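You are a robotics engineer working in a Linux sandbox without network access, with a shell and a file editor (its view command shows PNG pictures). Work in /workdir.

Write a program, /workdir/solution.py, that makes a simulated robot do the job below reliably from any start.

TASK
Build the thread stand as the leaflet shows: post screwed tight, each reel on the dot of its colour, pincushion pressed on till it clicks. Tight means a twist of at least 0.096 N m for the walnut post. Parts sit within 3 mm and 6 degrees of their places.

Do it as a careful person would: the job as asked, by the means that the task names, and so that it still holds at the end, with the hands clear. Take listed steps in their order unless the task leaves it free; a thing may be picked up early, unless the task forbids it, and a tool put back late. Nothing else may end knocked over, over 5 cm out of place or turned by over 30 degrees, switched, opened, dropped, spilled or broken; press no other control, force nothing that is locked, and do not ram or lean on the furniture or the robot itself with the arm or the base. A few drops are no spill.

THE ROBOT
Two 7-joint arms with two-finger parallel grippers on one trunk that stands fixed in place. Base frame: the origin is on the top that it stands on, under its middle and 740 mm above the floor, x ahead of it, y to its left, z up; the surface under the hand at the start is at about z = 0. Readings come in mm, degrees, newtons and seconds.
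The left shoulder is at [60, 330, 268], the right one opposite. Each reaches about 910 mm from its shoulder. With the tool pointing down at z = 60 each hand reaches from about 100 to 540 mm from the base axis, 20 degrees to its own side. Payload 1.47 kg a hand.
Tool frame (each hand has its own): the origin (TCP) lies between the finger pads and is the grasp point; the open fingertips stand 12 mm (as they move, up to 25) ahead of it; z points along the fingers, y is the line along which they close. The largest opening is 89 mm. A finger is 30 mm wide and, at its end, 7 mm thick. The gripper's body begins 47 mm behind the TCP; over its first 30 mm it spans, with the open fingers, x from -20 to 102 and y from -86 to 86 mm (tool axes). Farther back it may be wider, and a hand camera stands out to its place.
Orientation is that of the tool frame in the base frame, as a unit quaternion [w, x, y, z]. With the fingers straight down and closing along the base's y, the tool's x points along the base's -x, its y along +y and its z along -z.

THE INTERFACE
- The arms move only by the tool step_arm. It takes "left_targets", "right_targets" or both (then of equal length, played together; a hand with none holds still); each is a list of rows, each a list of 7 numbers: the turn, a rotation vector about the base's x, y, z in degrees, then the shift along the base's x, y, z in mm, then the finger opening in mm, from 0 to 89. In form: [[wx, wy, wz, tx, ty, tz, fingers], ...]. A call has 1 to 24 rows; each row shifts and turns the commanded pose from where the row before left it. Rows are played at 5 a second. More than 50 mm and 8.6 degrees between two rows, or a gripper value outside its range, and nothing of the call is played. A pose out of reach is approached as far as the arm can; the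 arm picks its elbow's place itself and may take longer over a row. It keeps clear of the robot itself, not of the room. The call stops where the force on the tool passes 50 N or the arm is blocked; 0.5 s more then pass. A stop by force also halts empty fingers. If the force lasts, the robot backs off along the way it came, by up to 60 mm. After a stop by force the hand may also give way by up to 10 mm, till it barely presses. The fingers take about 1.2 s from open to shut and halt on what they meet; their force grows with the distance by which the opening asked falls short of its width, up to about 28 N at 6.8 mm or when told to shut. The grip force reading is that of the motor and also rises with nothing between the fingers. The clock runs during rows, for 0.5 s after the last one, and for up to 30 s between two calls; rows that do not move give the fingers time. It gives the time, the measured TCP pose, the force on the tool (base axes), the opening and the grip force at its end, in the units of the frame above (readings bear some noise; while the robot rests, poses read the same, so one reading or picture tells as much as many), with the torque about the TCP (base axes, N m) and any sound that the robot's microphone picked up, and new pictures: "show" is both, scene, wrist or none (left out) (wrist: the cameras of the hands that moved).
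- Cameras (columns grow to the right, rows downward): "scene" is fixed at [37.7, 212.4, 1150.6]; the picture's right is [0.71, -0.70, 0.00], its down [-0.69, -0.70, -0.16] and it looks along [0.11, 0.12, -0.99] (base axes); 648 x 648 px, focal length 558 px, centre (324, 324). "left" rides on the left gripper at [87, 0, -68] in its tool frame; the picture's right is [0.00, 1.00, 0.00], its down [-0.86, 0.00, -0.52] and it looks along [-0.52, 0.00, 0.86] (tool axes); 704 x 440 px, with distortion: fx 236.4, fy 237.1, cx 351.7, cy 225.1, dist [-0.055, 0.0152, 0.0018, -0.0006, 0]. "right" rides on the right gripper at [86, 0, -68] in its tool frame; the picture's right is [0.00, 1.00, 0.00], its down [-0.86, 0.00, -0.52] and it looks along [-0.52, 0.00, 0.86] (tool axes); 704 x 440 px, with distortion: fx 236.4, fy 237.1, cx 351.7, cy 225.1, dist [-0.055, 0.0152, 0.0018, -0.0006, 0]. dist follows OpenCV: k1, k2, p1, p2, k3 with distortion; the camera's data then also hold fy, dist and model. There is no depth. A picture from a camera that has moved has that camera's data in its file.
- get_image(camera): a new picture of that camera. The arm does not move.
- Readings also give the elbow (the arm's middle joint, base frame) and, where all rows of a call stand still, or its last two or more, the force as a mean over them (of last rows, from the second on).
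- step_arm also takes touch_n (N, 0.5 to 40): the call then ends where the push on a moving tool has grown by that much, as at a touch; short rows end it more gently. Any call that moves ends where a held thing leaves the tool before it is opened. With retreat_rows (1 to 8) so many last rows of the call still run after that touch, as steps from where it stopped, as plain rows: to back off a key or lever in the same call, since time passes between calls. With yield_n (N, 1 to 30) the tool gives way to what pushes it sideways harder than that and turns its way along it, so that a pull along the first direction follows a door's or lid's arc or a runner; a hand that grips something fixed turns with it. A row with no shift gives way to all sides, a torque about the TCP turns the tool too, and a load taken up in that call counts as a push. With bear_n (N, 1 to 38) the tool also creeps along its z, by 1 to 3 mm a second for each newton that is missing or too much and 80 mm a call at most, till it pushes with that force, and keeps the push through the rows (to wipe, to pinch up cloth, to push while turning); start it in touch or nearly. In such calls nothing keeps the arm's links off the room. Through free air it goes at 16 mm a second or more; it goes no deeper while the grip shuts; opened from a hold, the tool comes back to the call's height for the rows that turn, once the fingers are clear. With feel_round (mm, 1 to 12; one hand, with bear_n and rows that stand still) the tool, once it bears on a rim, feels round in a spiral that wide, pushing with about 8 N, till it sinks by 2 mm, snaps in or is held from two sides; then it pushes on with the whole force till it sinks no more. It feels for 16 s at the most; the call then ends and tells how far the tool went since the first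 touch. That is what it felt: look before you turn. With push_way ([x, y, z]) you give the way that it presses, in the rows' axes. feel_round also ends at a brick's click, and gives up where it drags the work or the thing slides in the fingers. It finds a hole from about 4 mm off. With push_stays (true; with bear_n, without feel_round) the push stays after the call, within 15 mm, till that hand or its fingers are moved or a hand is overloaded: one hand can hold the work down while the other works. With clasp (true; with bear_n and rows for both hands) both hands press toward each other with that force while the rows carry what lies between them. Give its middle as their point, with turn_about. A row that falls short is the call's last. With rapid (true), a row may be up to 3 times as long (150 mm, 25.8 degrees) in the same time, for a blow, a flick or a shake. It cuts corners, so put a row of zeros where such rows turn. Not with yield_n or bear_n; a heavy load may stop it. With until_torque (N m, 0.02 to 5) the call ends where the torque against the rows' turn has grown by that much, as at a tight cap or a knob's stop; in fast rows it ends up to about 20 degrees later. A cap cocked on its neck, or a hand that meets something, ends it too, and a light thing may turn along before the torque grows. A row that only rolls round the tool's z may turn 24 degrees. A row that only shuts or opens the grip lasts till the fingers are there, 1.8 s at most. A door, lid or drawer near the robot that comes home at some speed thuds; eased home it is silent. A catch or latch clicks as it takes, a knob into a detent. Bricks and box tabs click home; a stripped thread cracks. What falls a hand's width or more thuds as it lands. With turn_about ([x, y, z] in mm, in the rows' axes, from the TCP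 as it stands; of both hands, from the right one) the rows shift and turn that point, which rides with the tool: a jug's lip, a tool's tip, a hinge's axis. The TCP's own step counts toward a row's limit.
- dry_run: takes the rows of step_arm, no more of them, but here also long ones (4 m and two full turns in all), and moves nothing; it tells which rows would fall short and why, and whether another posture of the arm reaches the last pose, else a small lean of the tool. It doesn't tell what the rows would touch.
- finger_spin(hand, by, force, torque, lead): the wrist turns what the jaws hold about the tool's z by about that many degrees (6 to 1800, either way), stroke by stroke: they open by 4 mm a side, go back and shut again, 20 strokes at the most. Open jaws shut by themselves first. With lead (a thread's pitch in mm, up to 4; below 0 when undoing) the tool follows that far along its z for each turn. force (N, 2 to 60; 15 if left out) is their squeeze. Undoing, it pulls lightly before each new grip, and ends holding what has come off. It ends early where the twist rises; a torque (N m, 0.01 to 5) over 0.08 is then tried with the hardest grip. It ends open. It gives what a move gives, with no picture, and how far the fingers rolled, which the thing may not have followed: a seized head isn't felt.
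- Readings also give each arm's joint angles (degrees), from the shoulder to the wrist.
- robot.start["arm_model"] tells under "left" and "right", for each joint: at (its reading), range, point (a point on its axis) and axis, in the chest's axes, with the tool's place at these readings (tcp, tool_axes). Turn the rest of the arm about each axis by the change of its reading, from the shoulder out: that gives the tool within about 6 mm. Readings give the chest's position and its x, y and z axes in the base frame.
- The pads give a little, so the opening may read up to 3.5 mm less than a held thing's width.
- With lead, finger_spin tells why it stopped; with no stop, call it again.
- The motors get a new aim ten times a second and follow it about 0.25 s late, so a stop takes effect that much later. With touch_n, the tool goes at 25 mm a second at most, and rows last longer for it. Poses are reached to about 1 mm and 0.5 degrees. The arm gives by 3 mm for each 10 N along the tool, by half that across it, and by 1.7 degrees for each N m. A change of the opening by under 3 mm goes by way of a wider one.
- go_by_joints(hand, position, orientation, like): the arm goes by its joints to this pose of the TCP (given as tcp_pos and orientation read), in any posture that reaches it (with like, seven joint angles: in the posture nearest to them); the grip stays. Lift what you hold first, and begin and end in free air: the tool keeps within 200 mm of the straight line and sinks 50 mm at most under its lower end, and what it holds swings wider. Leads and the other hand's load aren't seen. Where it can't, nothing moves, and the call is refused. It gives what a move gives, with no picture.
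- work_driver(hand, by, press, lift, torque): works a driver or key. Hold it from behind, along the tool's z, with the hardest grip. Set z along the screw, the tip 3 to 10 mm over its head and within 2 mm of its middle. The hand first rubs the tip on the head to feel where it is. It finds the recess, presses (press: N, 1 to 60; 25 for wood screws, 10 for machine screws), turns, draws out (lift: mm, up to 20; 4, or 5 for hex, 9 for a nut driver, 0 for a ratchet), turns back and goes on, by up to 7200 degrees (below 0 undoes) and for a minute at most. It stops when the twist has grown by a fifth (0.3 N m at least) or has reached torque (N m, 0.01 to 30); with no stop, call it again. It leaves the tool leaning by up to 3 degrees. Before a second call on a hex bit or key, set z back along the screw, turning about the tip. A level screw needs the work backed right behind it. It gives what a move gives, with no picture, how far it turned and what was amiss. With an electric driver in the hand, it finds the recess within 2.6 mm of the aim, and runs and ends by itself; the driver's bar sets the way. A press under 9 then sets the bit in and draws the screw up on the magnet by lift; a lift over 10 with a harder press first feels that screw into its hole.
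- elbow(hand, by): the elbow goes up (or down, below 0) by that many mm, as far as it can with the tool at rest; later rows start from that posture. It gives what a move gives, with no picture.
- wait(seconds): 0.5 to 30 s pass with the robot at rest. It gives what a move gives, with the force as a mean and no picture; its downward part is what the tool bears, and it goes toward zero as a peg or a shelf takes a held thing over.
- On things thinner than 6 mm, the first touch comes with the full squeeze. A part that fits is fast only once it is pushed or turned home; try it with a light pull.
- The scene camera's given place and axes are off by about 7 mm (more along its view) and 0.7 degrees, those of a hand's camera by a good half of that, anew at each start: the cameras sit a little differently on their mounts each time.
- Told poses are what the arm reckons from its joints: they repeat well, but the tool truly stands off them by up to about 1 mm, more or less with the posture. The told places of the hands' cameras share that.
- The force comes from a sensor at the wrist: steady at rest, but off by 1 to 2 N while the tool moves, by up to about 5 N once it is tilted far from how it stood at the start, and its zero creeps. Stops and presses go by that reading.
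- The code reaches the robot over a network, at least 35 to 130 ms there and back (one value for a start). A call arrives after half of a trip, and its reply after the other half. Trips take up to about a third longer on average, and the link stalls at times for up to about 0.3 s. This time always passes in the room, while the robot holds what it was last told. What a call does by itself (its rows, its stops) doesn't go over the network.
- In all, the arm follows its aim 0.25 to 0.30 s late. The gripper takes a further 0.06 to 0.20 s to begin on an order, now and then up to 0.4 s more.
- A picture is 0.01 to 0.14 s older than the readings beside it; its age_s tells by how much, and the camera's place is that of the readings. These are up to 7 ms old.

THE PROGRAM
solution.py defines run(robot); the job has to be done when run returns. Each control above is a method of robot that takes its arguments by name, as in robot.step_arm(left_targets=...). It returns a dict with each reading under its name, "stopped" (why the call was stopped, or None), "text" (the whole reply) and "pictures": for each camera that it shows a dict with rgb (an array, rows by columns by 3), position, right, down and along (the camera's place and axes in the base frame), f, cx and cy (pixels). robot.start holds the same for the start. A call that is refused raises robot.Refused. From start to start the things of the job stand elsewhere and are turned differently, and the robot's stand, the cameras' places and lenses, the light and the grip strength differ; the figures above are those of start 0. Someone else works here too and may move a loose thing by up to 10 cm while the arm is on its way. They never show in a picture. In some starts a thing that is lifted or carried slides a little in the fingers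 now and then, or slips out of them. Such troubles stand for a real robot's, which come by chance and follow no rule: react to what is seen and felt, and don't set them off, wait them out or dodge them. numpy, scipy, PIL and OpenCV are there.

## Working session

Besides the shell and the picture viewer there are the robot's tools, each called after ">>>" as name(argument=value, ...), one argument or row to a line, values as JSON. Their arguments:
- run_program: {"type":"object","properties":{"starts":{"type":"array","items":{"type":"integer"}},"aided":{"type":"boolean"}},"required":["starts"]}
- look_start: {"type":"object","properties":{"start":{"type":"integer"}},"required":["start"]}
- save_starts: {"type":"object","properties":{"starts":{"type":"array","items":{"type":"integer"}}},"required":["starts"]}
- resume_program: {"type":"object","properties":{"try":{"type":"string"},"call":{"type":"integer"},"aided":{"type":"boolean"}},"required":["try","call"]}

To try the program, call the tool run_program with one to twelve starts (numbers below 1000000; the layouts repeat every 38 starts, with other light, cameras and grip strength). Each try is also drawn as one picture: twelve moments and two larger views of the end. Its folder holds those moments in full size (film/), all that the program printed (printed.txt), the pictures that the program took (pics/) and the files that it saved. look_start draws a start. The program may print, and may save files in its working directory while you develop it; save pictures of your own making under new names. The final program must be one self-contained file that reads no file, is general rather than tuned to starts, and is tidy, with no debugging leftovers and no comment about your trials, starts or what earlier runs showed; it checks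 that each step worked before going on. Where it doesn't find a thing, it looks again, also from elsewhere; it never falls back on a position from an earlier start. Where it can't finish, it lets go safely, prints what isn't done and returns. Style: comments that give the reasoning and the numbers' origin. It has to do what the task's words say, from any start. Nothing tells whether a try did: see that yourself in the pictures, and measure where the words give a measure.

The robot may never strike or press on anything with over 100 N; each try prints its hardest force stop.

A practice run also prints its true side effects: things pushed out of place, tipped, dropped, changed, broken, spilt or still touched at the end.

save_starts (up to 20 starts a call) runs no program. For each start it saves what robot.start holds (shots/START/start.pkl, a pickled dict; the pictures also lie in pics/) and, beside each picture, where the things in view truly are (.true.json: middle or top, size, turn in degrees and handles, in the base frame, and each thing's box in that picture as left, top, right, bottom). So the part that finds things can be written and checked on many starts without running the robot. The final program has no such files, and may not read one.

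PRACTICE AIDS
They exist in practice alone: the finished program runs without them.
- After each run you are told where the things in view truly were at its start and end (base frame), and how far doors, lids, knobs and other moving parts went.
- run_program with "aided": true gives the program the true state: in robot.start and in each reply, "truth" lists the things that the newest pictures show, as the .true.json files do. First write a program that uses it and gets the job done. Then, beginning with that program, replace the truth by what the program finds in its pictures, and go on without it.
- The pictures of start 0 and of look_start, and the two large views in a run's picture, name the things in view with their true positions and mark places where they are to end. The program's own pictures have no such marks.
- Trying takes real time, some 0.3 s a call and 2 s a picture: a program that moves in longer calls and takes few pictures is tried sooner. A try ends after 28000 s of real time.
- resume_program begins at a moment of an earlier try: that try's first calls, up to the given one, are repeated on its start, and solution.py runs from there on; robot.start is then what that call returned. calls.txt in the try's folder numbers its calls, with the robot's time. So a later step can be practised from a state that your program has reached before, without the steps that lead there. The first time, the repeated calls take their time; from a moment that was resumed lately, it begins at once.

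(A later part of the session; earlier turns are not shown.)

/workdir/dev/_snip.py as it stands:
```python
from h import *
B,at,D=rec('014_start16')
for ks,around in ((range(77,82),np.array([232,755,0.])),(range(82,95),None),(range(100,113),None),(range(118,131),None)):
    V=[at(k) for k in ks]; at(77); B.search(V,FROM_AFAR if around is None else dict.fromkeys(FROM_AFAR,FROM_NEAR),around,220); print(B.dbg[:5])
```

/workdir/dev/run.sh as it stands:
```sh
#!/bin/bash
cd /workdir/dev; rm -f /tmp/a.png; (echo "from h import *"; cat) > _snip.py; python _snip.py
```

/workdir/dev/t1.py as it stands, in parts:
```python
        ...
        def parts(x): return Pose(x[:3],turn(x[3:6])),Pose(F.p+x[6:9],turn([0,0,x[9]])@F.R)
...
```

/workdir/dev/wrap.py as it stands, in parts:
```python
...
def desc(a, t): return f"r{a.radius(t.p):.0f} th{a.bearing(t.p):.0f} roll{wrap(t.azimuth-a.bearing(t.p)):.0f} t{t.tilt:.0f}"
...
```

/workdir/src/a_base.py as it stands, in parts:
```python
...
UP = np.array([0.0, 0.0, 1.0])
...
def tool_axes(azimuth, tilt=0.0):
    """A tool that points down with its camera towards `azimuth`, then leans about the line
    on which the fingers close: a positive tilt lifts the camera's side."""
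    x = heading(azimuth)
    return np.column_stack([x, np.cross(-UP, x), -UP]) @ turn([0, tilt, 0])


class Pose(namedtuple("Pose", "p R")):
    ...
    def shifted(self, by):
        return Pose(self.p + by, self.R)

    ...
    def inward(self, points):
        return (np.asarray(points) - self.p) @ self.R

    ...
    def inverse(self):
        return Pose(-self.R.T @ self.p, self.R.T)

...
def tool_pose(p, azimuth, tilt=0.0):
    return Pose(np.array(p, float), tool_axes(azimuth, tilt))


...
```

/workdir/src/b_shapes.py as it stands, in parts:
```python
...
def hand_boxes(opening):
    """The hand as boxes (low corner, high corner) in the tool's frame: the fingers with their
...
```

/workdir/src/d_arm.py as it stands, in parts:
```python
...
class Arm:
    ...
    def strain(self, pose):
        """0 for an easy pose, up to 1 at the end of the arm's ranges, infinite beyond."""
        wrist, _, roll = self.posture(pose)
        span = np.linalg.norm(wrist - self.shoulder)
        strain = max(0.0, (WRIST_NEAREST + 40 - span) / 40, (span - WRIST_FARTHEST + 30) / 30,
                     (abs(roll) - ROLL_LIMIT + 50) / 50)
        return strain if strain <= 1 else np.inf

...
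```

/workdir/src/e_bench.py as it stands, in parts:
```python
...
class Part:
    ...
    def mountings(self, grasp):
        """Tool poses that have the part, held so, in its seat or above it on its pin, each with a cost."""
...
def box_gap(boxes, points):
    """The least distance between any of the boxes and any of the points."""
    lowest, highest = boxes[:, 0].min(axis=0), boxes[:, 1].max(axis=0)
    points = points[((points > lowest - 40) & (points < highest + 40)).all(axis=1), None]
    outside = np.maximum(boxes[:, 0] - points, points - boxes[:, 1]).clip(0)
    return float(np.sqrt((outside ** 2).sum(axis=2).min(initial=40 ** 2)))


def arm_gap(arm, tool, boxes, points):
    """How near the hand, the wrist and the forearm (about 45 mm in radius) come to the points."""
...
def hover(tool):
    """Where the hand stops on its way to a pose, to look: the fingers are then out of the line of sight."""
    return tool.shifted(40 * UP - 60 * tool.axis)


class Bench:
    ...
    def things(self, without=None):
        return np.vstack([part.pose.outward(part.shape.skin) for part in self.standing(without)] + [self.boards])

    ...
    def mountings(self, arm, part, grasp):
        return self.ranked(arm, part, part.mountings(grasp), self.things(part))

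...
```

```bash
cd /workdir/dev; sed -n '/542s #321/,/600s #426/p' ../runs/015_start5/log.txt | grep " reach \| dry " | sed 's/^[0-9]*s #[0-9]* v49 //; s/left hand would fall short: row [0-9]* (row [0-9]*://' | cut -c1-90 | awk 'NR<=16' ; sed -n '/542s #321/,/600s #426/p' ../runs/015_start5/log.txt | grep " reach " | awk '{print $5,$6,$8,$9}' | tr '\n' ';' ; ./run.sh <<'EOF'
for run,k in (('015_start5',53),('014_start25',79)):
  B,at,D=rec(run); at(k); part=B.parts[5]; things=B.things(part)
  print()
  for arm in B.arms:
    for t in (-28,-18,-10,0,10,18,28,40,50,60):
        grasp=tool_pose(32*UP,0,t).shifted(-12*tool_axes(0,t)[:,2]).inverse()
        R=B.mountings(arm,part,grasp)[:2]
        print(arm.side,t,[(round(c,1),desc(arm,p),'z%.0f'%p.p[2],'near %.0f own %.0f strain %.2f'%(arm_gap(arm,p,hand_boxes(48),things),box_gap(hand_boxes(48),p.inward(B.pillars)),max(arm.strain(p),arm.strain(hover(p))))) for c,p in R])
EOF
```

```text
dry right hand would fall short: row 22 (row 22: joint 1 at its end (1 is at the shoulder)
dry  the arm would meet the other arm; short by 22.0 mm and 4.0 degrees; no clear posture 
dry  the arm would meet the other arm; short by 35.0 mm and 6.0 degrees; no clear posture 
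reach False r619 th-77 roll-33 t0
dry  the arm would meet the other arm; short by 12.0 mm and 1.0 degrees; no clear posture 
dry  the arm would meet the other arm; short by 25.0 mm and 3.0 degrees; no clear posture 
reach False r619 th-77 roll77 t0
dry  the arm would meet the other arm; short by 21.0 mm and 3.0 degrees; no clear posture 
dry  the arm would meet the other arm; short by 27.0 mm and 4.0 degrees; no clear posture 
reach False r619 th-77 roll-23 t0
dry  the arm would meet the other arm; short by 22.0 mm and 4.0 degrees; no clear posture 
dry  the arm would meet the other arm; short by 37.0 mm and 6.0 degrees; no clear posture 
reach False r619 th-77 roll-33 t0
dry  the arm would meet the other arm; short by 12.0 mm and 1.0 degrees; no clear posture 
dry  the arm would meet the other arm; short by 24.0 mm and 3.0 degrees; no clear posture 
reach False r619 th-77 roll77 t0
False r619 roll-33 t0;False r619 roll77 t0;False r619 roll-23 t0;False r619 roll-33 t0;False r619 roll77 t0;False r619 roll87 t0;False r617 roll-34 t10;False r619 roll97 t0;False r619 roll107 t0;False r621 roll-23 t-10;False r619 roll-23 t0;False r619 roll87 t0;False r619 roll-13 t0;False r619 roll127 t0;False r619 roll-43 t0;False r621 roll-13 t-10;False r619 roll-13 t0;False r621 roll-33 t-10;False r618 roll-44 t10;False r617 roll-23 t10;False r619 roll-43 t0;False r619 roll147 t0;False r621 roll-3 t-10;False r621 roll-23 t-10;False r619 roll86 t-10;False r619 roll157 t0;False r621 roll-13 t-10;False r620 roll76 t-10;False r621 roll-33 t-10;False r617 roll-13 t10;False r618 roll-64 t10;False r619 roll-3 t0;False r621 roll-3 t-10;False r621 roll147 t10;False r619 roll-84 t10;False r617 roll157 t-10;False r618 roll-74 t18;False r615 roll47 t28;False r615 roll-133 t-28;True r157 roll-142 t10;True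 r496 roll-63 t10;
left -28 []
left -18 []
left -10 [(1.7, 'r621 roll-23 t-10', 'z60', 'near 13 own 13 strain 0.00'), (np.float64(2.1), 'r621 roll-13 t-10', 'z60', 'near 9 own 12 strain 0.07')]
left 0 [(1.5, 'r619 roll77 t0', 'z60', 'near 3 own 35 strain 0.00'), (1.6, 'r619 roll-33 t0', 'z90', 'near 19 own 26 strain 0.00')]
left 10 [(1.5, 'r617 roll-34 t10', 'z90', 'near 8 own 30 strain 0.00'), (2.4, 'r618 roll-44 t10', 'z90', 'near 11 own 18 strain 0.00')]
left 18 [(4.2, 'r617 roll-44 t18', 'z89', 'near 2 own 21 strain 0.00'), (4.6, 'r617 roll-54 t18', 'z89', 'near 3 own 13 strain 0.00')]
left 28 []
left 40 []
left 50 []
left 60 []
right -28 [(np.float64(3.9), 'r156 roll-80 t-28', 'z59', 'near 2 own 23 strain 0.98')]
right -18 []
right -10 [(np.float64(4.2), 'r157 roll-12 t-10', 'z90', 'near 2 own 40 strain 0.88')]
right 0 []
right 10 []
right 18 [(5.2, 'r158 roll-143 t18', 'z89', 'near 2 own 21 strain 0.99')]
right 28 [(np.float64(3.9), 'r156 roll100 t28', 'z59', 'near 2 own 23 strain 0.98')]
right 40 [(2.7, 'r156 roll101 t40', 'z57', 'near 3 own 28 strain 0.89'), (3.1, 'r157 roll111 t40', 'z57', 'near 2 own 39 strain 0.96')]
right 50 [(3.4, 'r153 roll81 t50', 'z56', 'near 5 own 15 strain 0.95'), (np.float64(3.5), 'r152 roll71 t50', 'z56', 'near 9 own 7 strain 0.98')]
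right 60 []

left -28 []
left -18 []
left -10 [(1.9, 'r621 roll-23 t-10', 'z60', 'near 13 own 11 strain 0.00'), (np.float64(2.3), 'r621 roll-13 t-10', 'z60', 'near 9 own 10 strain 0.06')]
left 0 [(1.5, 'r619 roll77 t0', 'z60', 'near 3 own 33 strain 0.00'), (1.8, 'r619 roll-33 t0', 'z90', 'near 19 own 24 strain 0.00')]
left 10 [(1.6, 'r617 roll-33 t10', 'z90', 'near 9 own 28 strain 0.00'), (2.5, 'r617 roll-23 t10', 'z90', 'near 5 own 28 strain 0.00')]
left 18 [(4.4, 'r616 roll-43 t18', 'z89', 'near 2 own 19 strain 0.00'), (4.8, 'r617 roll-53 t18', 'z89', 'near 3 own 11 strain 0.00')]
left 28 []
left 40 []
left 50 []
left 60 []
right -28 []
right -18 []
right -10 [(np.float64(4.1), 'r155 roll-12 t-10', 'z90', 'near 2 own 40 strain 0.93')]
right 0 []
right 10 []
right 18 [(5.4, 'r156 roll-143 t18', 'z89', 'near 2 own 19 strain 1.00')]
right 28 []
right 40 [(3.0, 'r154 roll101 t40', 'z57', 'near 3 own 26 strain 0.90'), (3.1, 'r155 roll111 t40', 'z57', 'near 2 own 36 strain 0.96')]
right 50 [(3.6, 'r151 roll81 t50', 'z56', 'near 5 own 13 strain 0.95'), (4.6, 'r153 roll91 t50', 'z86', 'near 3 own 21 strain 0.99')]
right 60 []
```

```bash
cd /workdir; ls; wc -l src/*.py solution.py; cat build.sh; ls dev; ls tries 2>/dev/null | tail -30
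```

```text
build.sh
dev
pics
runs
shots
solution.py
src
start0
   134 src/a_base.py
   175 src/b_shapes.py
   201 src/c_view.py
   160 src/d_arm.py
   407 src/e_bench.py
   251 src/f_sight.py
   303 src/g_lookout.py
   400 src/h_job.py
  2076 solution.py
  4107 total
#!/bin/bash
# ./build.sh -> development build with log; ./build.sh final -> without the #DEV lines
cd /workdir
if [ "$1" = final ]; then cat src/*.py | grep -v '#DEV$' > solution.py; else cat src/*.py dev/wrap.py "$@" > solution.py; fi
python -m py_compile solution.py && wc -l solution.py; rm -rf __pycache__
_snip.py
collect.py
dims.py
drops.py
e1.py
e2.py
e3.py
e4.py
ed.py
fake.py
find.py
h.py
lay.py
mini.py
plan.py
run.sh
sum.py
t1.py
t10.py
t2.py
t3.py
t4.py
t5.py
t6.py
t7.py
t8.py
t9.py
thim.py
thim10.py
thim2.py
thim3.py
thim4.py
thim5.py
thim6.py
thim7.py
thim8.py
thim9.py
wrap.py
```

```bash
cd /workdir; cat src/a_base.py src/b_shapes.py src/c_view.py
```

```text
import contextlib
import functools
import itertools
from collections import namedtuple

import cv2
import numpy as np
from scipy import ndimage
from scipy.spatial import cKDTree
from scipy.spatial.distance import cdist
from scipy.spatial.transform import Rotation

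UP = np.array([0.0, 0.0, 1.0])


class Setback(Exception):
    """A step did not work out; the caller looks again and makes a new attempt."""


class Impasse(Exception):
    """More attempts would not help."""


# ---------------------------------------------------------------- geometry

def unit(v):
    return v / np.maximum(np.linalg.norm(v, axis=-1, keepdims=True), 1e-9)


def wrap(angle, period=360.0):
    return (angle + period / 2) % period - period / 2


def heading(angle):
    """The level unit vector at this angle from the base's x."""
    return np.array([np.cos(np.radians(angle)), np.sin(np.radians(angle)), 0.0])


def bearing(v):
    return float(np.degrees(np.arctan2(v[1], v[0])))


def spread(a, b):
    """The level distance between two points."""
    return float(np.hypot(a[0] - b[0], a[1] - b[1]))


def scattered(points, apart):
    """The points, less those that are too near an earlier one."""
    kept = []
    for point in points:
        if all(spread(point, other) > apart for other in kept):
            kept.append(point)
    return kept


def angle_between(a, b):
    return float(np.degrees(np.arccos(np.clip(unit(a) @ unit(b), -1, 1))))


def turn(rotvec):
    return Rotation.from_rotvec(rotvec, degrees=True).as_matrix()


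def rotvec(matrix):
    return Rotation.from_matrix(matrix).as_rotvec(degrees=True)


def swing(start, end):
    """The least turn that takes one direction into another."""
    return turn(unit(np.cross(start, end)) * angle_between(start, end))


@functools.lru_cache(maxsize=4096)
def tool_axes(azimuth, tilt=0.0):
    """A tool that points down with its camera towards `azimuth`, then leans about the line
    on which the fingers close: a positive tilt lifts the camera's side."""
    x = heading(azimuth)
    return np.column_stack([x, np.cross(-UP, x), -UP]) @ turn([0, tilt, 0])


class Pose(namedtuple("Pose", "p R")):
    """Place and axes of a tool or of a part."""

    def shifted(self, by):
        return Pose(self.p + by, self.R)

    def raised(self, by):
        return Pose(self.p + by * UP, self.R)

    def turned(self, matrix, about):
        return Pose(about + matrix @ (self.p - about), matrix @ self.R)

    def outward(self, local):
        return np.asarray(local) @ self.R.T + self.p

    def inward(self, points):
        return (np.asarray(points) - self.p) @ self.R

    def carrying(self, other):
        return Pose(self.outward(other.p), self.R @ other.R)

    def inverse(self):
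        return Pose(-self.R.T @ self.p, self.R.T)

    @property
    def axis(self):
        return self.R[:, 2]

    @property
    def azimuth(self):
        return bearing(self.R[:, 1]) + 90

    @property
    def tilt(self):
        return float(np.degrees(np.arctan2(self.R[2, 0], -self.R[2, 2])))


def tool_pose(p, azimuth, tilt=0.0):
    return Pose(np.array(p, float), tool_axes(azimuth, tilt))


def between(a, b, step=45.0):
    """Poses on the straight way from a (left out) to b, within the limits of a row."""
    change = rotvec(b.R @ a.R.T)
    n = int(np.ceil(max(1, np.linalg.norm(b.p - a.p) / step, np.linalg.norm(change) / 8)))
    return [Pose(a.p + (b.p - a.p) * k / n, turn(change * k / n) @ a.R) for k in range(1, n + 1)]


def through(corners):
    """The same for a way that has corners."""
    return [pose for a, b in zip(corners, corners[1:]) if not np.allclose(np.c_[a], np.c_[b])
            for pose in between(a, b, 48)]


# ---------------------------------------------------------------- the parts and the hand

class Lathe:
    """A turned solid. Its profile runs from the bottom up as (radius, height) pairs; a third
    entry marks a ring where the surface or its colour breaks, so that it always shows."""

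    def __init__(self, profile, at=(0.0, 0.0)):
        self.r, self.z = np.array([q[:2] for q in profile], float).T
        self.marked = [len(q) > 2 for q in profile]
        self.at = np.array([*at, 0.0])

    def cones(self, inset):
        """Its solid stretches, shrunk by `inset`: rows of x, y, bottom, top, radius at the bottom, slope."""
        return [(*self.at[:2], z0 + inset, z1 - inset, r0 + (r1 - r0) * inset / (z1 - z0) - inset, (r1 - r0) / (z1 - z0))
                for r0, r1, z0, z1 in zip(self.r, self.r[1:], self.z, self.z[1:]) if z1 - z0 > 3 * inset]

    def outline(self, eye, spacing):
        """Points and directions of the rings and flanks that show as edges from `eye`."""
        eye = eye - self.at
        reach, toward = np.hypot(eye[0], eye[1]), np.arctan2(eye[1], eye[0])
        r, z = np.r_[0, self.r, 0], np.r_[self.z[0], self.z, self.z[-1]]
        dr, dz = np.diff(r), np.diff(z)
        points, ways = [], []
        for k in range(1, len(r) - 1):
            count = max(10, int(2 * np.pi * r[k] / spacing))
            phi = (np.arange(count) + 0.5) * 2 * np.pi / count
            below, above = [(reach * np.cos(phi) - r[k]) * dz[j] > (eye[2] - z[k]) * dr[j] for j in (k - 1, k)]
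            phi = toward + phi[(below | above) if self.marked[k - 1] else (below ^ above)]
            points.append(np.c_[r[k] * np.cos(phi), r[k] * np.sin(phi), 0 * phi + z[k]])
            ways.append(np.c_[-np.sin(phi), np.cos(phi), 0 * phi])
            if dz[k] < 1.5:
                continue
            graze = (r[k] + dr[k] / dz[k] * (eye[2] - z[k])) / max(reach, 1e-6)
            if abs(graze) < 0.97:
                count = max(1, int(dz[k] * np.hypot(reach, 1) / np.linalg.norm(eye) / spacing + 0.5))
                share = (np.arange(count)[:, None] + 0.5) / count
                for phi in toward + np.arccos(graze) * np.array([-1, 1]):
                    out = np.array([np.cos(phi), np.sin(phi), 0])
                    points.append(r[k] * out + z[k] * UP + share * (dr[k] * out + dz[k] * UP))
                    ways.append(np.tile(unit(dr[k] * out + dz[k] * UP), (count, 1)))
        return np.vstack(points) + self.at, np.vstack(ways)

    def skin(self, spacing):
        """Points all over its sides and its top."""
        heights = np.unique(np.r_[self.z, np.arange(self.z[0], self.z[-1], 1.5 * spacing)])
        rings = [(np.interp(z, self.z, self.r), z) for z in heights]
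        rings += [(r, self.z[-1]) for r in np.arange(0.1, self.r[-1], 2 * spacing)]
        return self.at + np.array([r * heading(a) + z * UP for r, z in rings
                                   for a in np.linspace(0, 360, int(2 * np.pi * r / spacing) + 5)[1:]])

    def facets(self, spacing):
        """Middles, normals and areas of small patches that make up its sides and its top."""
        r, z, facets = np.r_[self.r, 0], np.r_[self.z, self.z[-1]], []
        for r0, z0, dr, dz in zip(r, z, np.diff(r), np.diff(z)):
            bands = int(np.ceil(np.hypot(dr, dz) / spacing))
            for share in (np.arange(bands) + 0.5) / bands:
                radius = r0 + share * dr
                count = int(2 * np.pi * radius / spacing) + 3
                facets += [(radius * heading(a) + (z0 + share * dz) * UP, unit(dz * heading(a) - dr * UP),
                            2 * np.pi * radius / count * np.hypot(dr, dz) / bands) for a in np.arange(count) * 360 / count]
        return map(np.array, zip(*facets))


class Bore:
    """The mouth of a hole in a flat face; `facing` is +1 on a top and -1 on an underside."""

    def __init__(self, radius, z, facing):
        self.radius, self.z, self.facing = radius, z, facing

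    def outline(self, eye, spacing):
        count = max(14, int(2 * np.pi * self.radius / spacing)) if (eye[2] - self.z) * self.facing > 15 else 0
        phi = np.arange(count) * 2 * np.pi / max(count, 1)
        return (np.c_[self.radius * np.cos(phi), self.radius * np.sin(phi), 0 * phi + self.z],
                np.c_[-np.sin(phi), np.cos(phi), 0 * phi])


class Shape:
    """A part's form. Its origin is the middle of its underside, and its z is its axis."""

    def __init__(self, solids, bores=()):
        self.solids, self.bores = solids, list(bores)
        self.skin = np.vstack([solid.skin(6) for solid in solids])
        self.cones = np.array([cone for solid in solids for cone in solid.cones(0.25)]).T
        self.height = max(solid.z[-1] for solid in solids)
        self.radius = max(solid.r.max() for solid in solids)

    def middle(self, pose):
        return pose.outward([0, 0, self.height / 2])

    def bottom(self, pose):
        return pose.p[2] + (self.skin @ pose.R[2]).min()

    def resting(self, at, level, axes):
        """The pose with these axes in which its middle is over `at` and it rests on the level."""
        pose = Pose(np.r_[at[:2], 0] - axes[:, 2] * self.height / 2, axes)
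        return pose.raised(level - self.bottom(pose))

    def contains(self, points):
        x, y, bottom, top, radius, slope = self.cones
        px, py, pz = points.T[..., None]
        return ((pz > bottom) & (pz < top) & (np.hypot(px - x, py - y) < radius + slope * (pz - bottom))).any(axis=1)

    def covers(self, points, eye):
        """Which of the points this shape hides from the eye (all in the shape's frame)."""
        x, y, bottom, top, radius, slope = self.cones
        (px, py, pz), (wx, wy, wz) = points.T[..., None], (eye - points + 1e-6).T[..., None]
        first, last = np.sort([(bottom - pz) / wz, (top - pz) / wz], axis=0).clip(0, 1)
        # Along the line of sight, the squared distance from the axis less the squared radius is a parabola.
        px, py, radius, growth = px - x, py - y, radius + slope * (pz - bottom), slope * wz
        a, b, c = wx ** 2 + wy ** 2 - growth ** 2, px * wx + py * wy - radius * growth, px ** 2 + py ** 2 - radius ** 2
        at = np.array([first, last, np.clip(-b / np.maximum(a, 1e-6), first, last)])
        return ((first < last) & (((a * at + 2 * b) * at + c).min(axis=0) < 0)).any(axis=1)

    def outline(self, eye, spacing):
        points, ways = map(np.vstack, zip(*[q.outline(eye, spacing) for q in self.solids + self.bores]))
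        shown = ~self.covers(points, eye)
        return points[shown], ways[shown]


# The parts' sizes in mm, as the hands' cameras measure them.
EDGE = "edge"
FOOT_TOP, BOSS_TOP, STUD_TOP, PEG_CIRCLE, PEG_TOP, DOT_RADIUS = 16.0, 21.5, 33.0, 48.2, 64.8, 20.75
SHOULDER, SPIGOT_TOP = 75.0, 112.0          # of the post, from its bottom
STUB_CIRCLE, TIER_TOP, STUB_TOP = 41.2, 7.0, 21.3
# The dots' bearings in the foot's frame, whose x runs from blue to green as in the leaflet's
# view from above. The thimbles stand on that x too.
DOTS = {"green": 45.0, "blue": 135.0, "red": 225.0, "yellow": 315.0}
PEGS = {colour: PEG_CIRCLE * heading(angle) for colour, angle in DOTS.items()}
STUBS = [STUB_CIRCLE * heading(0), STUB_CIRCLE * heading(180)]

FOOT = Shape([Lathe([(76, 0), (76, 11.4), (72.6, FOOT_TOP, EDGE)]),
              Lathe([(12.8, FOOT_TOP), (12.8, BOSS_TOP, EDGE)]), Lathe([(3.6, BOSS_TOP), (3.6, STUD_TOP)])]
             + [Lathe([(DOT_RADIUS, FOOT_TOP), (DOT_RADIUS, FOOT_TOP + 0.2, EDGE)], at[:2]) for at in PEGS.values()]
             + [Lathe([(2.6, FOOT_TOP), (2.6, PEG_TOP)], at[:2]) for at in PEGS.values()])
POST = Shape([Lathe([(11.9, 0), (11.9, 13, EDGE), (9.9, 13.1, EDGE), (8.3, 58.5), (11.4, 72), (11.4, SHOULDER, EDGE),
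                     (4.8, SHOULDER + 0.1), (4.8, SPIGOT_TOP, EDGE)])])
REEL = Shape([Lathe([(16.1, 0), (16.1, 4, EDGE), (14.5, 4.1, EDGE), (14.5, 37.9, EDGE), (16.1, 38, EDGE), (16.1, 42, EDGE)])],
             [Bore(3.2, 42, 1), Bore(3.2, 0, -1)])
TIER = Shape([Lathe([(56.3, 0), (56.3, TIER_TOP, EDGE)]), Lathe([(12, TIER_TOP, EDGE), (12, 25, EDGE)])]
             + [Lathe([(5.8, TIER_TOP, EDGE), (5.8, STUB_TOP - 2), (4.3, STUB_TOP)], at[:2]) for at in STUBS],
             [Bore(5.2, 25, 1)])
THIMBLE = Shape([Lathe([(9.5, 0), (9.5, 3.3), (8.7, 3.9, EDGE), (7.4, 18.5), (5.9, 21.5, EDGE)])], [Bore(6.8, 0, -1)])
MIRROR_POINTS, MIRROR_NORMALS, MIRROR_AREAS = THIMBLE.solids[0].facets(3)
CUSHION = Shape([Lathe([(11.8, 0), (11.8, 14), (13.5, 14.1), (19.9, 20), (22.2, 26), (22.3, 32), (20.1, 38), (15.6, 42),
                        (8.5, 44)])])


def fingertip(opening):
    """The fingers swing on links of 55 mm, which takes their tips from 12 to 25 mm ahead of the TCP."""
    return np.sqrt(55 ** 2 - (opening / 2 - 9) ** 2) - 30


@functools.lru_cache
def hand_boxes(opening):
    """The hand as boxes (low corner, high corner) in the tool's frame: the fingers with their
    links, the body, and last the camera on its bracket."""
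    half, tip = opening / 2, fingertip(opening)
    finger = [((-15, half, tip - 22), (15, half + 7.5, tip)),
              ((-15, half, tip - 48), (15, half + 14, tip - 22)),
              ((-17, half + 4, tip - 68), (17, half + 30, tip - 42)),
              ((-21, 0, -77), (21, 0.65 * half + 57, -47))]
    mirrored = [((lo[0], -hi[1], lo[2]), (hi[0], -lo[1], hi[2])) for lo, hi in finger]
    body = [((-38, -55, -150), (38, 55, -77)), ((-46, -46, -290), (46, 46, -150))]
    camera = [((20, -22, -135), (103, 22, -47))]
    return np.array(finger + mirrored + body + camera, float)


def lowest_corner(tool, boxes):
    return tool.p[2] + (boxes * tool.R[2]).min(axis=1).sum(axis=1).min()


def hand_bottom(tool, opening):
    return lowest_corner(tool, hand_boxes(opening))


# ---------------------------------------------------------------- pictures

def sample(image, pixels):
    """The image's values at these (column, row) places, interpolated; 0 outside."""
    flat = np.asarray(pixels, np.float32).reshape(-1, 2)
    padded = np.pad(flat, ((0, -len(flat) % 1024 + 1024), (0, 0))).reshape(-1, 1024, 2)
    values = cv2.remap(image, padded, None, cv2.INTER_LINEAR).reshape(-1, *image.shape[2:])
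    return values[:len(flat)].reshape(*np.shape(pixels)[:-1], *image.shape[2:])


class View:
    """A picture of a hand's camera, with all that is needed to measure in it."""

    def __init__(self, picture, arm):
        self.arm, self.tool, self.opening = arm, arm.pose, arm.width
        self.rgb = picture["rgb"]
        axes = np.column_stack([picture[name] for name in ("right", "down", "along")])
        self.given = Pose(np.array(picture["position"], float), Rotation.from_matrix(axes).as_matrix())
        self.focal = np.array([picture["f"], picture.get("fy", picture["f"])])
        self.centre = np.array([picture["cx"], picture["cy"]])
        self.dist = np.array(picture.get("dist", np.zeros(5)), float)
        self.covering = []      # (shape, pose) of the known things that may hide others
        self.kept = {}

    @property
    def camera(self):
        return self.given.carrying(self.arm.lens)

    def pixels(self, local):
        """Projects points of the camera's frame; those outside its field land far off."""
        k1, k2, p1, p2, k3 = self.dist
        depth = np.maximum(local[..., 2], 1e-3)
        x, y = np.clip(local[..., 0] / depth, -2.5, 2.5), np.clip(local[..., 1] / depth, -2.5, 2.5)
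        r2 = x * x + y * y
        radial = 1 + r2 * (k1 + r2 * (k2 + r2 * k3))
        bent = np.stack([x * radial + 2 * p1 * x * y + p2 * (r2 + 2 * x * x),
                         y * radial + 2 * p2 * x * y + p1 * (r2 + 2 * y * y)], axis=-1)
        return bent * self.focal + self.centre

    def project(self, points):
        return self.pixels(self.camera.inward(points))

    def rays(self, pixels):
        """Directions, in the base frame, of the rays through these pixels."""
        matrix = np.array([[self.focal[0], 0, self.centre[0]], [0, self.focal[1], self.centre[1]], [0, 0, 1]])
        flat = cv2.undistortPoints(np.reshape(pixels, (-1, 1, 2)).astype(float), matrix, self.dist)[:, 0]
        return unit(np.c_[flat, np.ones(len(flat))] @ self.camera.R.T)

    def behind_hand(self, points, margin):
        """Which points the hand's own fingers and body hide, taken `margin` mm fatter."""
        eye = self.tool.inward(self.camera.p)
        boxes = hand_boxes(round(self.opening))[:9]
        way = self.tool.inward(points)[:, None] - eye + 1e-9
        one, other = (boxes[:, 0] - margin - eye) / way, (boxes[:, 1] + margin - eye) / way
        enters, leaves = np.minimum(one, other).max(axis=2), np.maximum(one, other).min(axis=2)
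        return ((enters < leaves) & (enters > 0) & (enters < 1)).any(axis=1)

    def behind_things(self, points):
        """Which points of a part the known things near it hide."""
        hidden = np.zeros(len(points), bool)
        for shape, pose in self.covering:
            if len(points) and spread(pose.p, points.mean(axis=0)) < 130:
                hidden |= shape.covers(pose.inward(points), pose.inward(self.camera.p))
        return hidden

    def behind_pillars(self, points):
        """Which points the arms' columns or the mast hide, or are inside them."""
        way = (self.camera.p - points)[..., :2]
        hidden = False
        for pillar in self.arm.pillars:
            offset = pillar.at[:2] - points[..., :2]
            share = ((offset * way).sum(axis=-1) / ((way ** 2).sum(axis=-1) + 1e-6)).clip(0, 1)
            hidden |= np.linalg.norm(offset - share[..., None] * way, axis=-1) < pillar.r[0] - 8
        return hidden

    def inside(self, pixels, border=4):
        size = np.array(self.rgb.shape[1::-1])
        return ((pixels > border) & (pixels < size - 1 - border)).all(axis=-1)

    def remember(self, key, make):
        if key not in self.kept:
            self.kept[key] = make()

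    @property
    def clear(self):
        """1 where the picture shows the room and not the hand."""
        def make():
            rows, columns = np.mgrid[2:self.rgb.shape[0]:4, 2:self.rgb.shape[1]:4]
            far = self.camera.p + 400 * self.rays(np.stack([columns, rows], axis=-1))
            hidden = self.behind_hand(far, 2.5).reshape(rows.shape)
            return cv2.resize((~hidden).astype(np.uint8), self.rgb.shape[1::-1], interpolation=cv2.INTER_NEAREST)
        return self.remember("clear", make)

    def shows(self, points):
        pixels = self.project(points)
        return self.inside(pixels) & (sample(self.clear, pixels) > 0) & ~self.behind_pillars(points)

    @property
    def tones(self):
        """Lightness, redness and blueness as logarithms of ratios, so that exposure and colour
        cast only add a constant; the table's own tone is taken off, which removes that."""
        def make():
            red, green, blue = np.moveaxis(np.log(self.rgb.astype(np.float32) + 12), -1, 0)
            tones = np.dstack([(red + green + blue) / 3, red - green, blue - (red + green) / 2])
            some = cv2.resize(tones, None, fx=0.125, fy=0.125, interpolation=cv2.INTER_AREA).reshape(-1, 3)
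            # Under any light the table is the commonest bright thing of a yellowish hue.
            wood = some[(some[:, 2] < -0.15) & (some[:, 1] < -0.6 * some[:, 2]) & (some[:, 1] > -0.05)
                        & (some[:, 0] > np.log(70))]
            return tones - np.median(wood if len(wood) > 50 else some, axis=0)
        return self.remember("tones", make)

    @property
    def texture(self):
        """How full of edges each neighbourhood is, and how many of them run across the others:
        the latter is high on small things and nil on wood grain and straight rims."""
        def make():
            tones = cv2.GaussianBlur(self.tones * np.float32([1, 2.5, 2]), (0, 0), 1)
            gx, gy = cv2.Scharr(tones, -1, 1, 0) / 32, cv2.Scharr(tones, -1, 0, 1) / 32
            squared = gx * gx + gy * gy
            xx, yy, xy = (cv2.GaussianBlur((a * b).sum(-1) / (squared.sum(-1) + 0.04 ** 2), (0, 0), 4)
                          for a, b in ((gx, gx), (gy, gy), (gx, gy)))
            edges = cv2.GaussianBlur(squared[..., 0] / (squared[..., 0] + 0.06 ** 2), (0, 0), 5)
            return np.dstack([edges, xx + yy - np.hypot(xx - yy, 2 * xy)])
        return self.remember("texture", make)

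    def grain(self, level):
        """How the edges run, at 1 / 2**level of the size: twice the gradient's angle as a vector
        whose length goes to 1 on a clear edge of any contrast."""
        def make():
            tones = self.tones * np.float32([1, 2.5, 2])
            for _ in range(level):
                tones = cv2.pyrDown(tones)
            gx, gy = cv2.Scharr(tones, -1, 1, 0) / 32, cv2.Scharr(tones, -1, 0, 1) / 32
            xx, yy, xy = (gx * gx).sum(-1), (gy * gy).sum(-1), (gx * gy).sum(-1)
            field = np.dstack([xx - yy, 2 * xy]) / (xx + yy + 0.05 ** 2)[..., None]
            return cv2.GaussianBlur(field, (0, 0), 0.6)
        return self.remember(("grain", level), make)

    def trace(self, shape, seen, spacing=3.0):
        """The shape's edges that show, when it has the pose `seen` in the camera's frame: their
        points in the shape's frame, their pixels and their normals. Spacing is in pixels."""
        distance = np.linalg.norm(seen.outward([0, 0, shape.height / 2]))
        points, ways = shape.outline(seen.inverse().p, spacing * distance / self.focal[0])
        local = seen.outward(points)
        pixels = self.pixels(local)
        world = self.camera.outward(local)
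        shown = self.inside(pixels) & ~self.behind_hand(world, 1.0) & ~self.behind_things(world)
        along = unit(self.pixels(seen.outward(points + 0.2 * ways)) - pixels)
        return points[shown], pixels[shown], np.c_[-along[:, 1], along[:, 0]][shown]

    def edges_near(self, pixels, normals, reach):
        """For each pixel, how far along its normal the nearest clear edge lies, and its weight."""
        image = self.remember("colours", lambda: cv2.GaussianBlur(self.rgb.astype(np.float32), (0, 0), 0.6))
        steps = np.arange(-reach - 1.5, reach + 1.6, 0.5)
        across = pixels[:, None] + steps[:, None] * normals[:, None]
        aside = np.c_[-normals[:, 1], normals[:, 0]][:, None]
        colours = sum(sample(image, across + k * aside) for k in (-1, 0, 1)) / 3
        change = (colours[:, 2:] - colours[:, :-2]) / (colours.mean(axis=(1, 2), keepdims=True) + 25)
        grey = change.mean(axis=2, keepdims=True)
        slope = np.sqrt(grey[..., 0] ** 2 + 4 * ((change - grey) ** 2).sum(axis=2))
        before, here, after = slope[:, :-2], slope[:, 1:-1], slope[:, 2:]
        offsets = steps[2:-2] + 0.25 * (after - before) / np.maximum(2 * here - before - after, 1e-6)
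        merit = np.where((here >= before) & (here > after), here / (1 + (steps[2:-2] / reach) ** 2), 0)
        best = (np.arange(len(pixels)), merit.argmax(axis=1))
        strength = np.where(merit[best] > 0, here[best], 0)
        return np.where(strength > 0, offsets[best], 0), strength ** 2 / (strength ** 2 + 0.05 ** 2)


def fit(views, shape, seen_by, spreads, reaches=(4, 2.5, 1.5, 1.5)):
    """Moves a shape until its outline lies on the edges in the views. seen_by(x, view) is its
    pose in a view's camera frame for the unknowns x, which start at 0 and are expected within
    `spreads`. Returns x and the share of the outline that found an edge within a pixel."""
    spreads = np.array(spreads, float)
    x, support = np.zeros(len(spreads)), 0.0
    for reach in reaches:
        marks = []
        for view in views:
            points, pixels, normals = view.trace(shape, seen_by(x, view))
            if len(points) >= 8:
                offsets, weights = view.edges_near(pixels, normals, reach)
                marks.append((view, points, pixels + offsets[:, None] * normals, normals, weights))
        if not marks:
            return x, 0.0

        def gaps(x):
            return np.concatenate([((view.pixels(seen_by(x, view).outward(points)) - found) * normals).sum(axis=1)
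                                   for view, points, found, normals, _ in marks])

        weights = np.concatenate([mark[4] for mark in marks])
        for _ in range(4):
            gap = gaps(x)
            slopes = np.column_stack([(gaps(x + 0.01 * one) - gap) / 0.01 for one in np.eye(len(x))])
            # Edges are good to about half a pixel, but neighbours err together: hence the low trust.
            trust = weights / (1 + (gap / (0.35 * reach)) ** 2)
            x = x - np.linalg.solve(slopes.T @ (trust[:, None] * slopes) + np.diag(spreads ** -2),
                                    slopes.T @ (trust * gap) + x / spreads ** 2)
        support = float(np.mean(weights * (np.abs(gaps(x)) < 1.0)))
    return x, support
```

```bash
cd /workdir; cat src/d_arm.py
```

```text
# ---------------------------------------------------------------- the arms

# From arm_model: shoulder to elbow, elbow to wrist, and the wrist's offsets to the TCP.
UPPER_ARM, FOREARM, WRIST_ASIDE, WRIST_BEHIND = 297.7, 351.2, 76.0, 246.8
# The elbow's range keeps the wrist 134 to 649 mm from the shoulder; some is held in reserve.
WRIST_NEAREST, WRIST_FARTHEST = 142.0, 644.0
ROLL_LIMIT = 158.0      # the last joint ends at 175 degrees, and the elbow's drift takes some
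WIDE_OPEN = 88.0


class Arm:
    """One arm: its readings, the pose that it was told, and its ways of moving."""

    def __init__(self, robot, side):
        self.robot, self.side = robot, side
        model = robot.start["arm_model"][side]
        self.shoulder = np.add(robot.start["chest position"], model["point"][0])
        self.outward = np.sign(self.shoulder[1])    # the sense in which it swings to its own side
        self.sense = np.sign(model["axis"][0][2])   # whether its first joint counts up or down
        # The arms' columns with the plugs behind them, the foot of the mast, and the mast, which leans back.
        self.pillars = [Lathe([(radius, 0), (radius, height)], self.shoulder[:2] * [1, flip] - [behind, 0])
                        for flip in (1, -1) for radius, height, behind in ((64, 330, 0), (22, 60, 85))]
        self.pillars += [Lathe([(52, 0), (52, 130)]), Lathe([(48, 70), (48, 330)], (-55, 0))]
        self.trail = []                             # the way that it has travelled since it was last high up
        self.clicked = False                        # whether a click was heard as it moved
        self.read(robot.start)
        self.told = self.pose
        self.opening = min(WIDE_OPEN, self.width)
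        self.lens = Pose(np.zeros(3), np.eye(3))    # the camera's true pose in its given one
        self.load = None                            # the part in the fingers
        self.grasp = None                           # and its pose in the tool's frame

    def read(self, reply):
        w, x, y, z = reply[self.side + "_orientation"]
        self.pose = Pose(np.array(reply[self.side + "_tcp_pos"], float),
                         Rotation.from_quat([x, y, z, w]).as_matrix())
        self.width = reply[self.side + "_gripper_width"]
        self.force = np.array(reply.get(self.side + "_mean force", reply[self.side + "_ft_force"]))  #DEV
        self.joints = np.array(reply[self.side + "_joint angles"])
        self.reply = reply  #DEV
        self.stopped = reply["stopped"] or ""
        self.clicked |= any("snap" in line or "click" in line for line in reply["text"].splitlines() if "heard" in line)

    def ask(self, control, **arguments):
        try:
            self.read(getattr(self.robot, control)(**arguments))
        except self.robot.Refused as refusal:
            raise Setback(f"the robot refused {control}: {refusal}") from refusal

    def radius(self, p):
        return spread(p, self.shoulder)

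    def bearing(self, p):
        return bearing(p - self.shoulder)

    def around(self, radius, angle, z):
        """The point at this distance and bearing from the arm's own axis."""
        return self.shoulder * [1, 1, 0] + radius * heading(angle) + z * UP

    def posture(self, pose):
        """Wrist, elbow and last joint's angle with the elbow up, as the arm holds it by itself."""
        flange = pose.p - WRIST_BEHIND * pose.axis
        aside = unit(np.cross(pose.axis, heading(self.bearing(flange) + 90)))
        wrist = flange - WRIST_ASIDE * aside
        span = np.linalg.norm(wrist - self.shoulder)
        line = (wrist - self.shoulder) / span
        along = (UPPER_ARM ** 2 - FOREARM ** 2 + span ** 2) / (2 * span)
        across = np.sqrt(max(UPPER_ARM ** 2 - along ** 2, 0))
        outer = np.cross(line, heading(self.bearing(flange) + 90))
        return wrist, self.shoulder + along * line + across * outer, bearing(aside @ pose.R)

    def strain(self, pose):
        """0 for an easy pose, up to 1 at the end of the arm's ranges, infinite beyond."""
        wrist, _, roll = self.posture(pose)
        span = np.linalg.norm(wrist - self.shoulder)
        strain = max(0.0, (WRIST_NEAREST + 40 - span) / 40, (span - WRIST_FARTHEST + 30) / 30,
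                     (abs(roll) - ROLL_LIMIT + 50) / 50)
        return strain if strain <= 1 else np.inf

    def arc(self, a, b):
        """Poses from a (left out) to b that swing round the arm's own axis, so that neither
        the first nor the last joint has to pass its end."""
        def polar(pose):
            angle = self.bearing(pose.p)
            return np.array([self.radius(pose.p), angle, pose.p[2],
                             wrap(pose.azimuth - angle), pose.tilt])

        def pose_at(share):
            radius, angle, z, roll, tilt = first + share * change
            askew = turn(rotvec(leans[1] @ leans[0].T) * share) @ leans[0]
            return Pose(self.around(radius, angle, z), tool_axes(angle + roll, tilt) @ askew)

        first, change = polar(a), polar(b) - polar(a)
        leans = [tool_axes(pose.azimuth, pose.tilt).T @ pose.R for pose in (a, b)]
        sweep = np.radians(change[1]) * max(self.radius(a.p), self.radius(b.p))
        turning = np.hypot(change[1] + change[3], change[4]) + np.linalg.norm(rotvec(leans[1] @ leans[0].T))
        n = int(np.ceil(max(1, np.linalg.norm([change[0], sweep, change[2]]) / 46, turning / 7.8)))
        return [pose_at(k / n) for k in range(1, n + 1)]

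    def rows(self, poses):
        return [[*map(float, rotvec(b.R @ a.R.T)), *map(float, b.p - a.p), float(self.opening)]
                for a, b in zip([self.told] + poses, poses)]

    def manages(self, poses):
        """Whether the robot itself sees no obstacle in its joints or its body on this way."""
        kept = np.unique(np.linspace(0, len(poses) - 1, 24).round().astype(int))
        rows = self.rows([poses[k] for k in kept])
        try:
            return "short" not in self.robot.dry_run(**{self.side + "_targets": rows})["text"]
        except self.robot.Refused:
            return False

    def play(self, poses, **options):
        """Runs through the poses; tells whether the last one was reached without a stop."""
        for k in range(0, len(poses), 24):
            part = poses[k:k + 24]
            self.ask("step_arm", **{self.side + "_targets": self.rows(part)}, **options)
            miss = self.pose.p - part[-1].p
            if self.stopped or np.linalg.norm(miss) > 4 or np.linalg.norm(rotvec(self.pose.R @ part[-1].R.T)) > 3:
                self.told = self.pose
                return False
            # The joints stick by some tenths of a millimetre, now this way and now that, so the
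            # readings are only blended into what the arm is taken to have been told.
            self.told = Pose(part[-1].p + 0.3 * miss,
                             turn(0.3 * rotvec(self.pose.R @ part[-1].R.T)) @ part[-1].R)
        return True

    def line(self, goal, step=45.0, **options):
        return self.play(between(self.told, goal, step), **options)

    def set_fingers(self, opening):
        self.opening = opening
        told = self.told
        self.play([told])
        if not self.stopped:
            self.told = told

    def call(self, control, **arguments):
        """A control that moves the arm by itself and leaves it told to stay where it is."""
        self.ask(control, hand=self.side, **arguments)
        self.told = self.pose

    def drifted(self, by):
        """The elbow drifts sideways as the tool rolls, and the wrist may flip over after a steep
        tilt; the arm's ranges are then no longer as reckoned."""
        aside = wrap(self.joints[0] * self.sense - self.bearing(self.posture(self.pose)[0]))
        return abs(aside) > by or abs(self.joints[4]) > 45 + by or self.joints[5] < 0

    def straighten(self, pose):
        """Goes to the pose in the plain posture, with the arm in one upright plane, if the robot finds a way."""
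        angle = self.bearing(pose.p)
        plain = [self.sense * angle, -15, 0, 125, 0, 80, -self.sense * wrap(pose.azimuth - angle)]
        x, y, z, w = Rotation.from_matrix(pose.R).as_quat()
        try:
            self.call("go_by_joints", position=pose.p.tolist(), orientation=[w, x, y, z], like=[*map(float, plain)])
        except Setback as setback:
            note("straighten", setback)  #DEV
            return False
        return True
```

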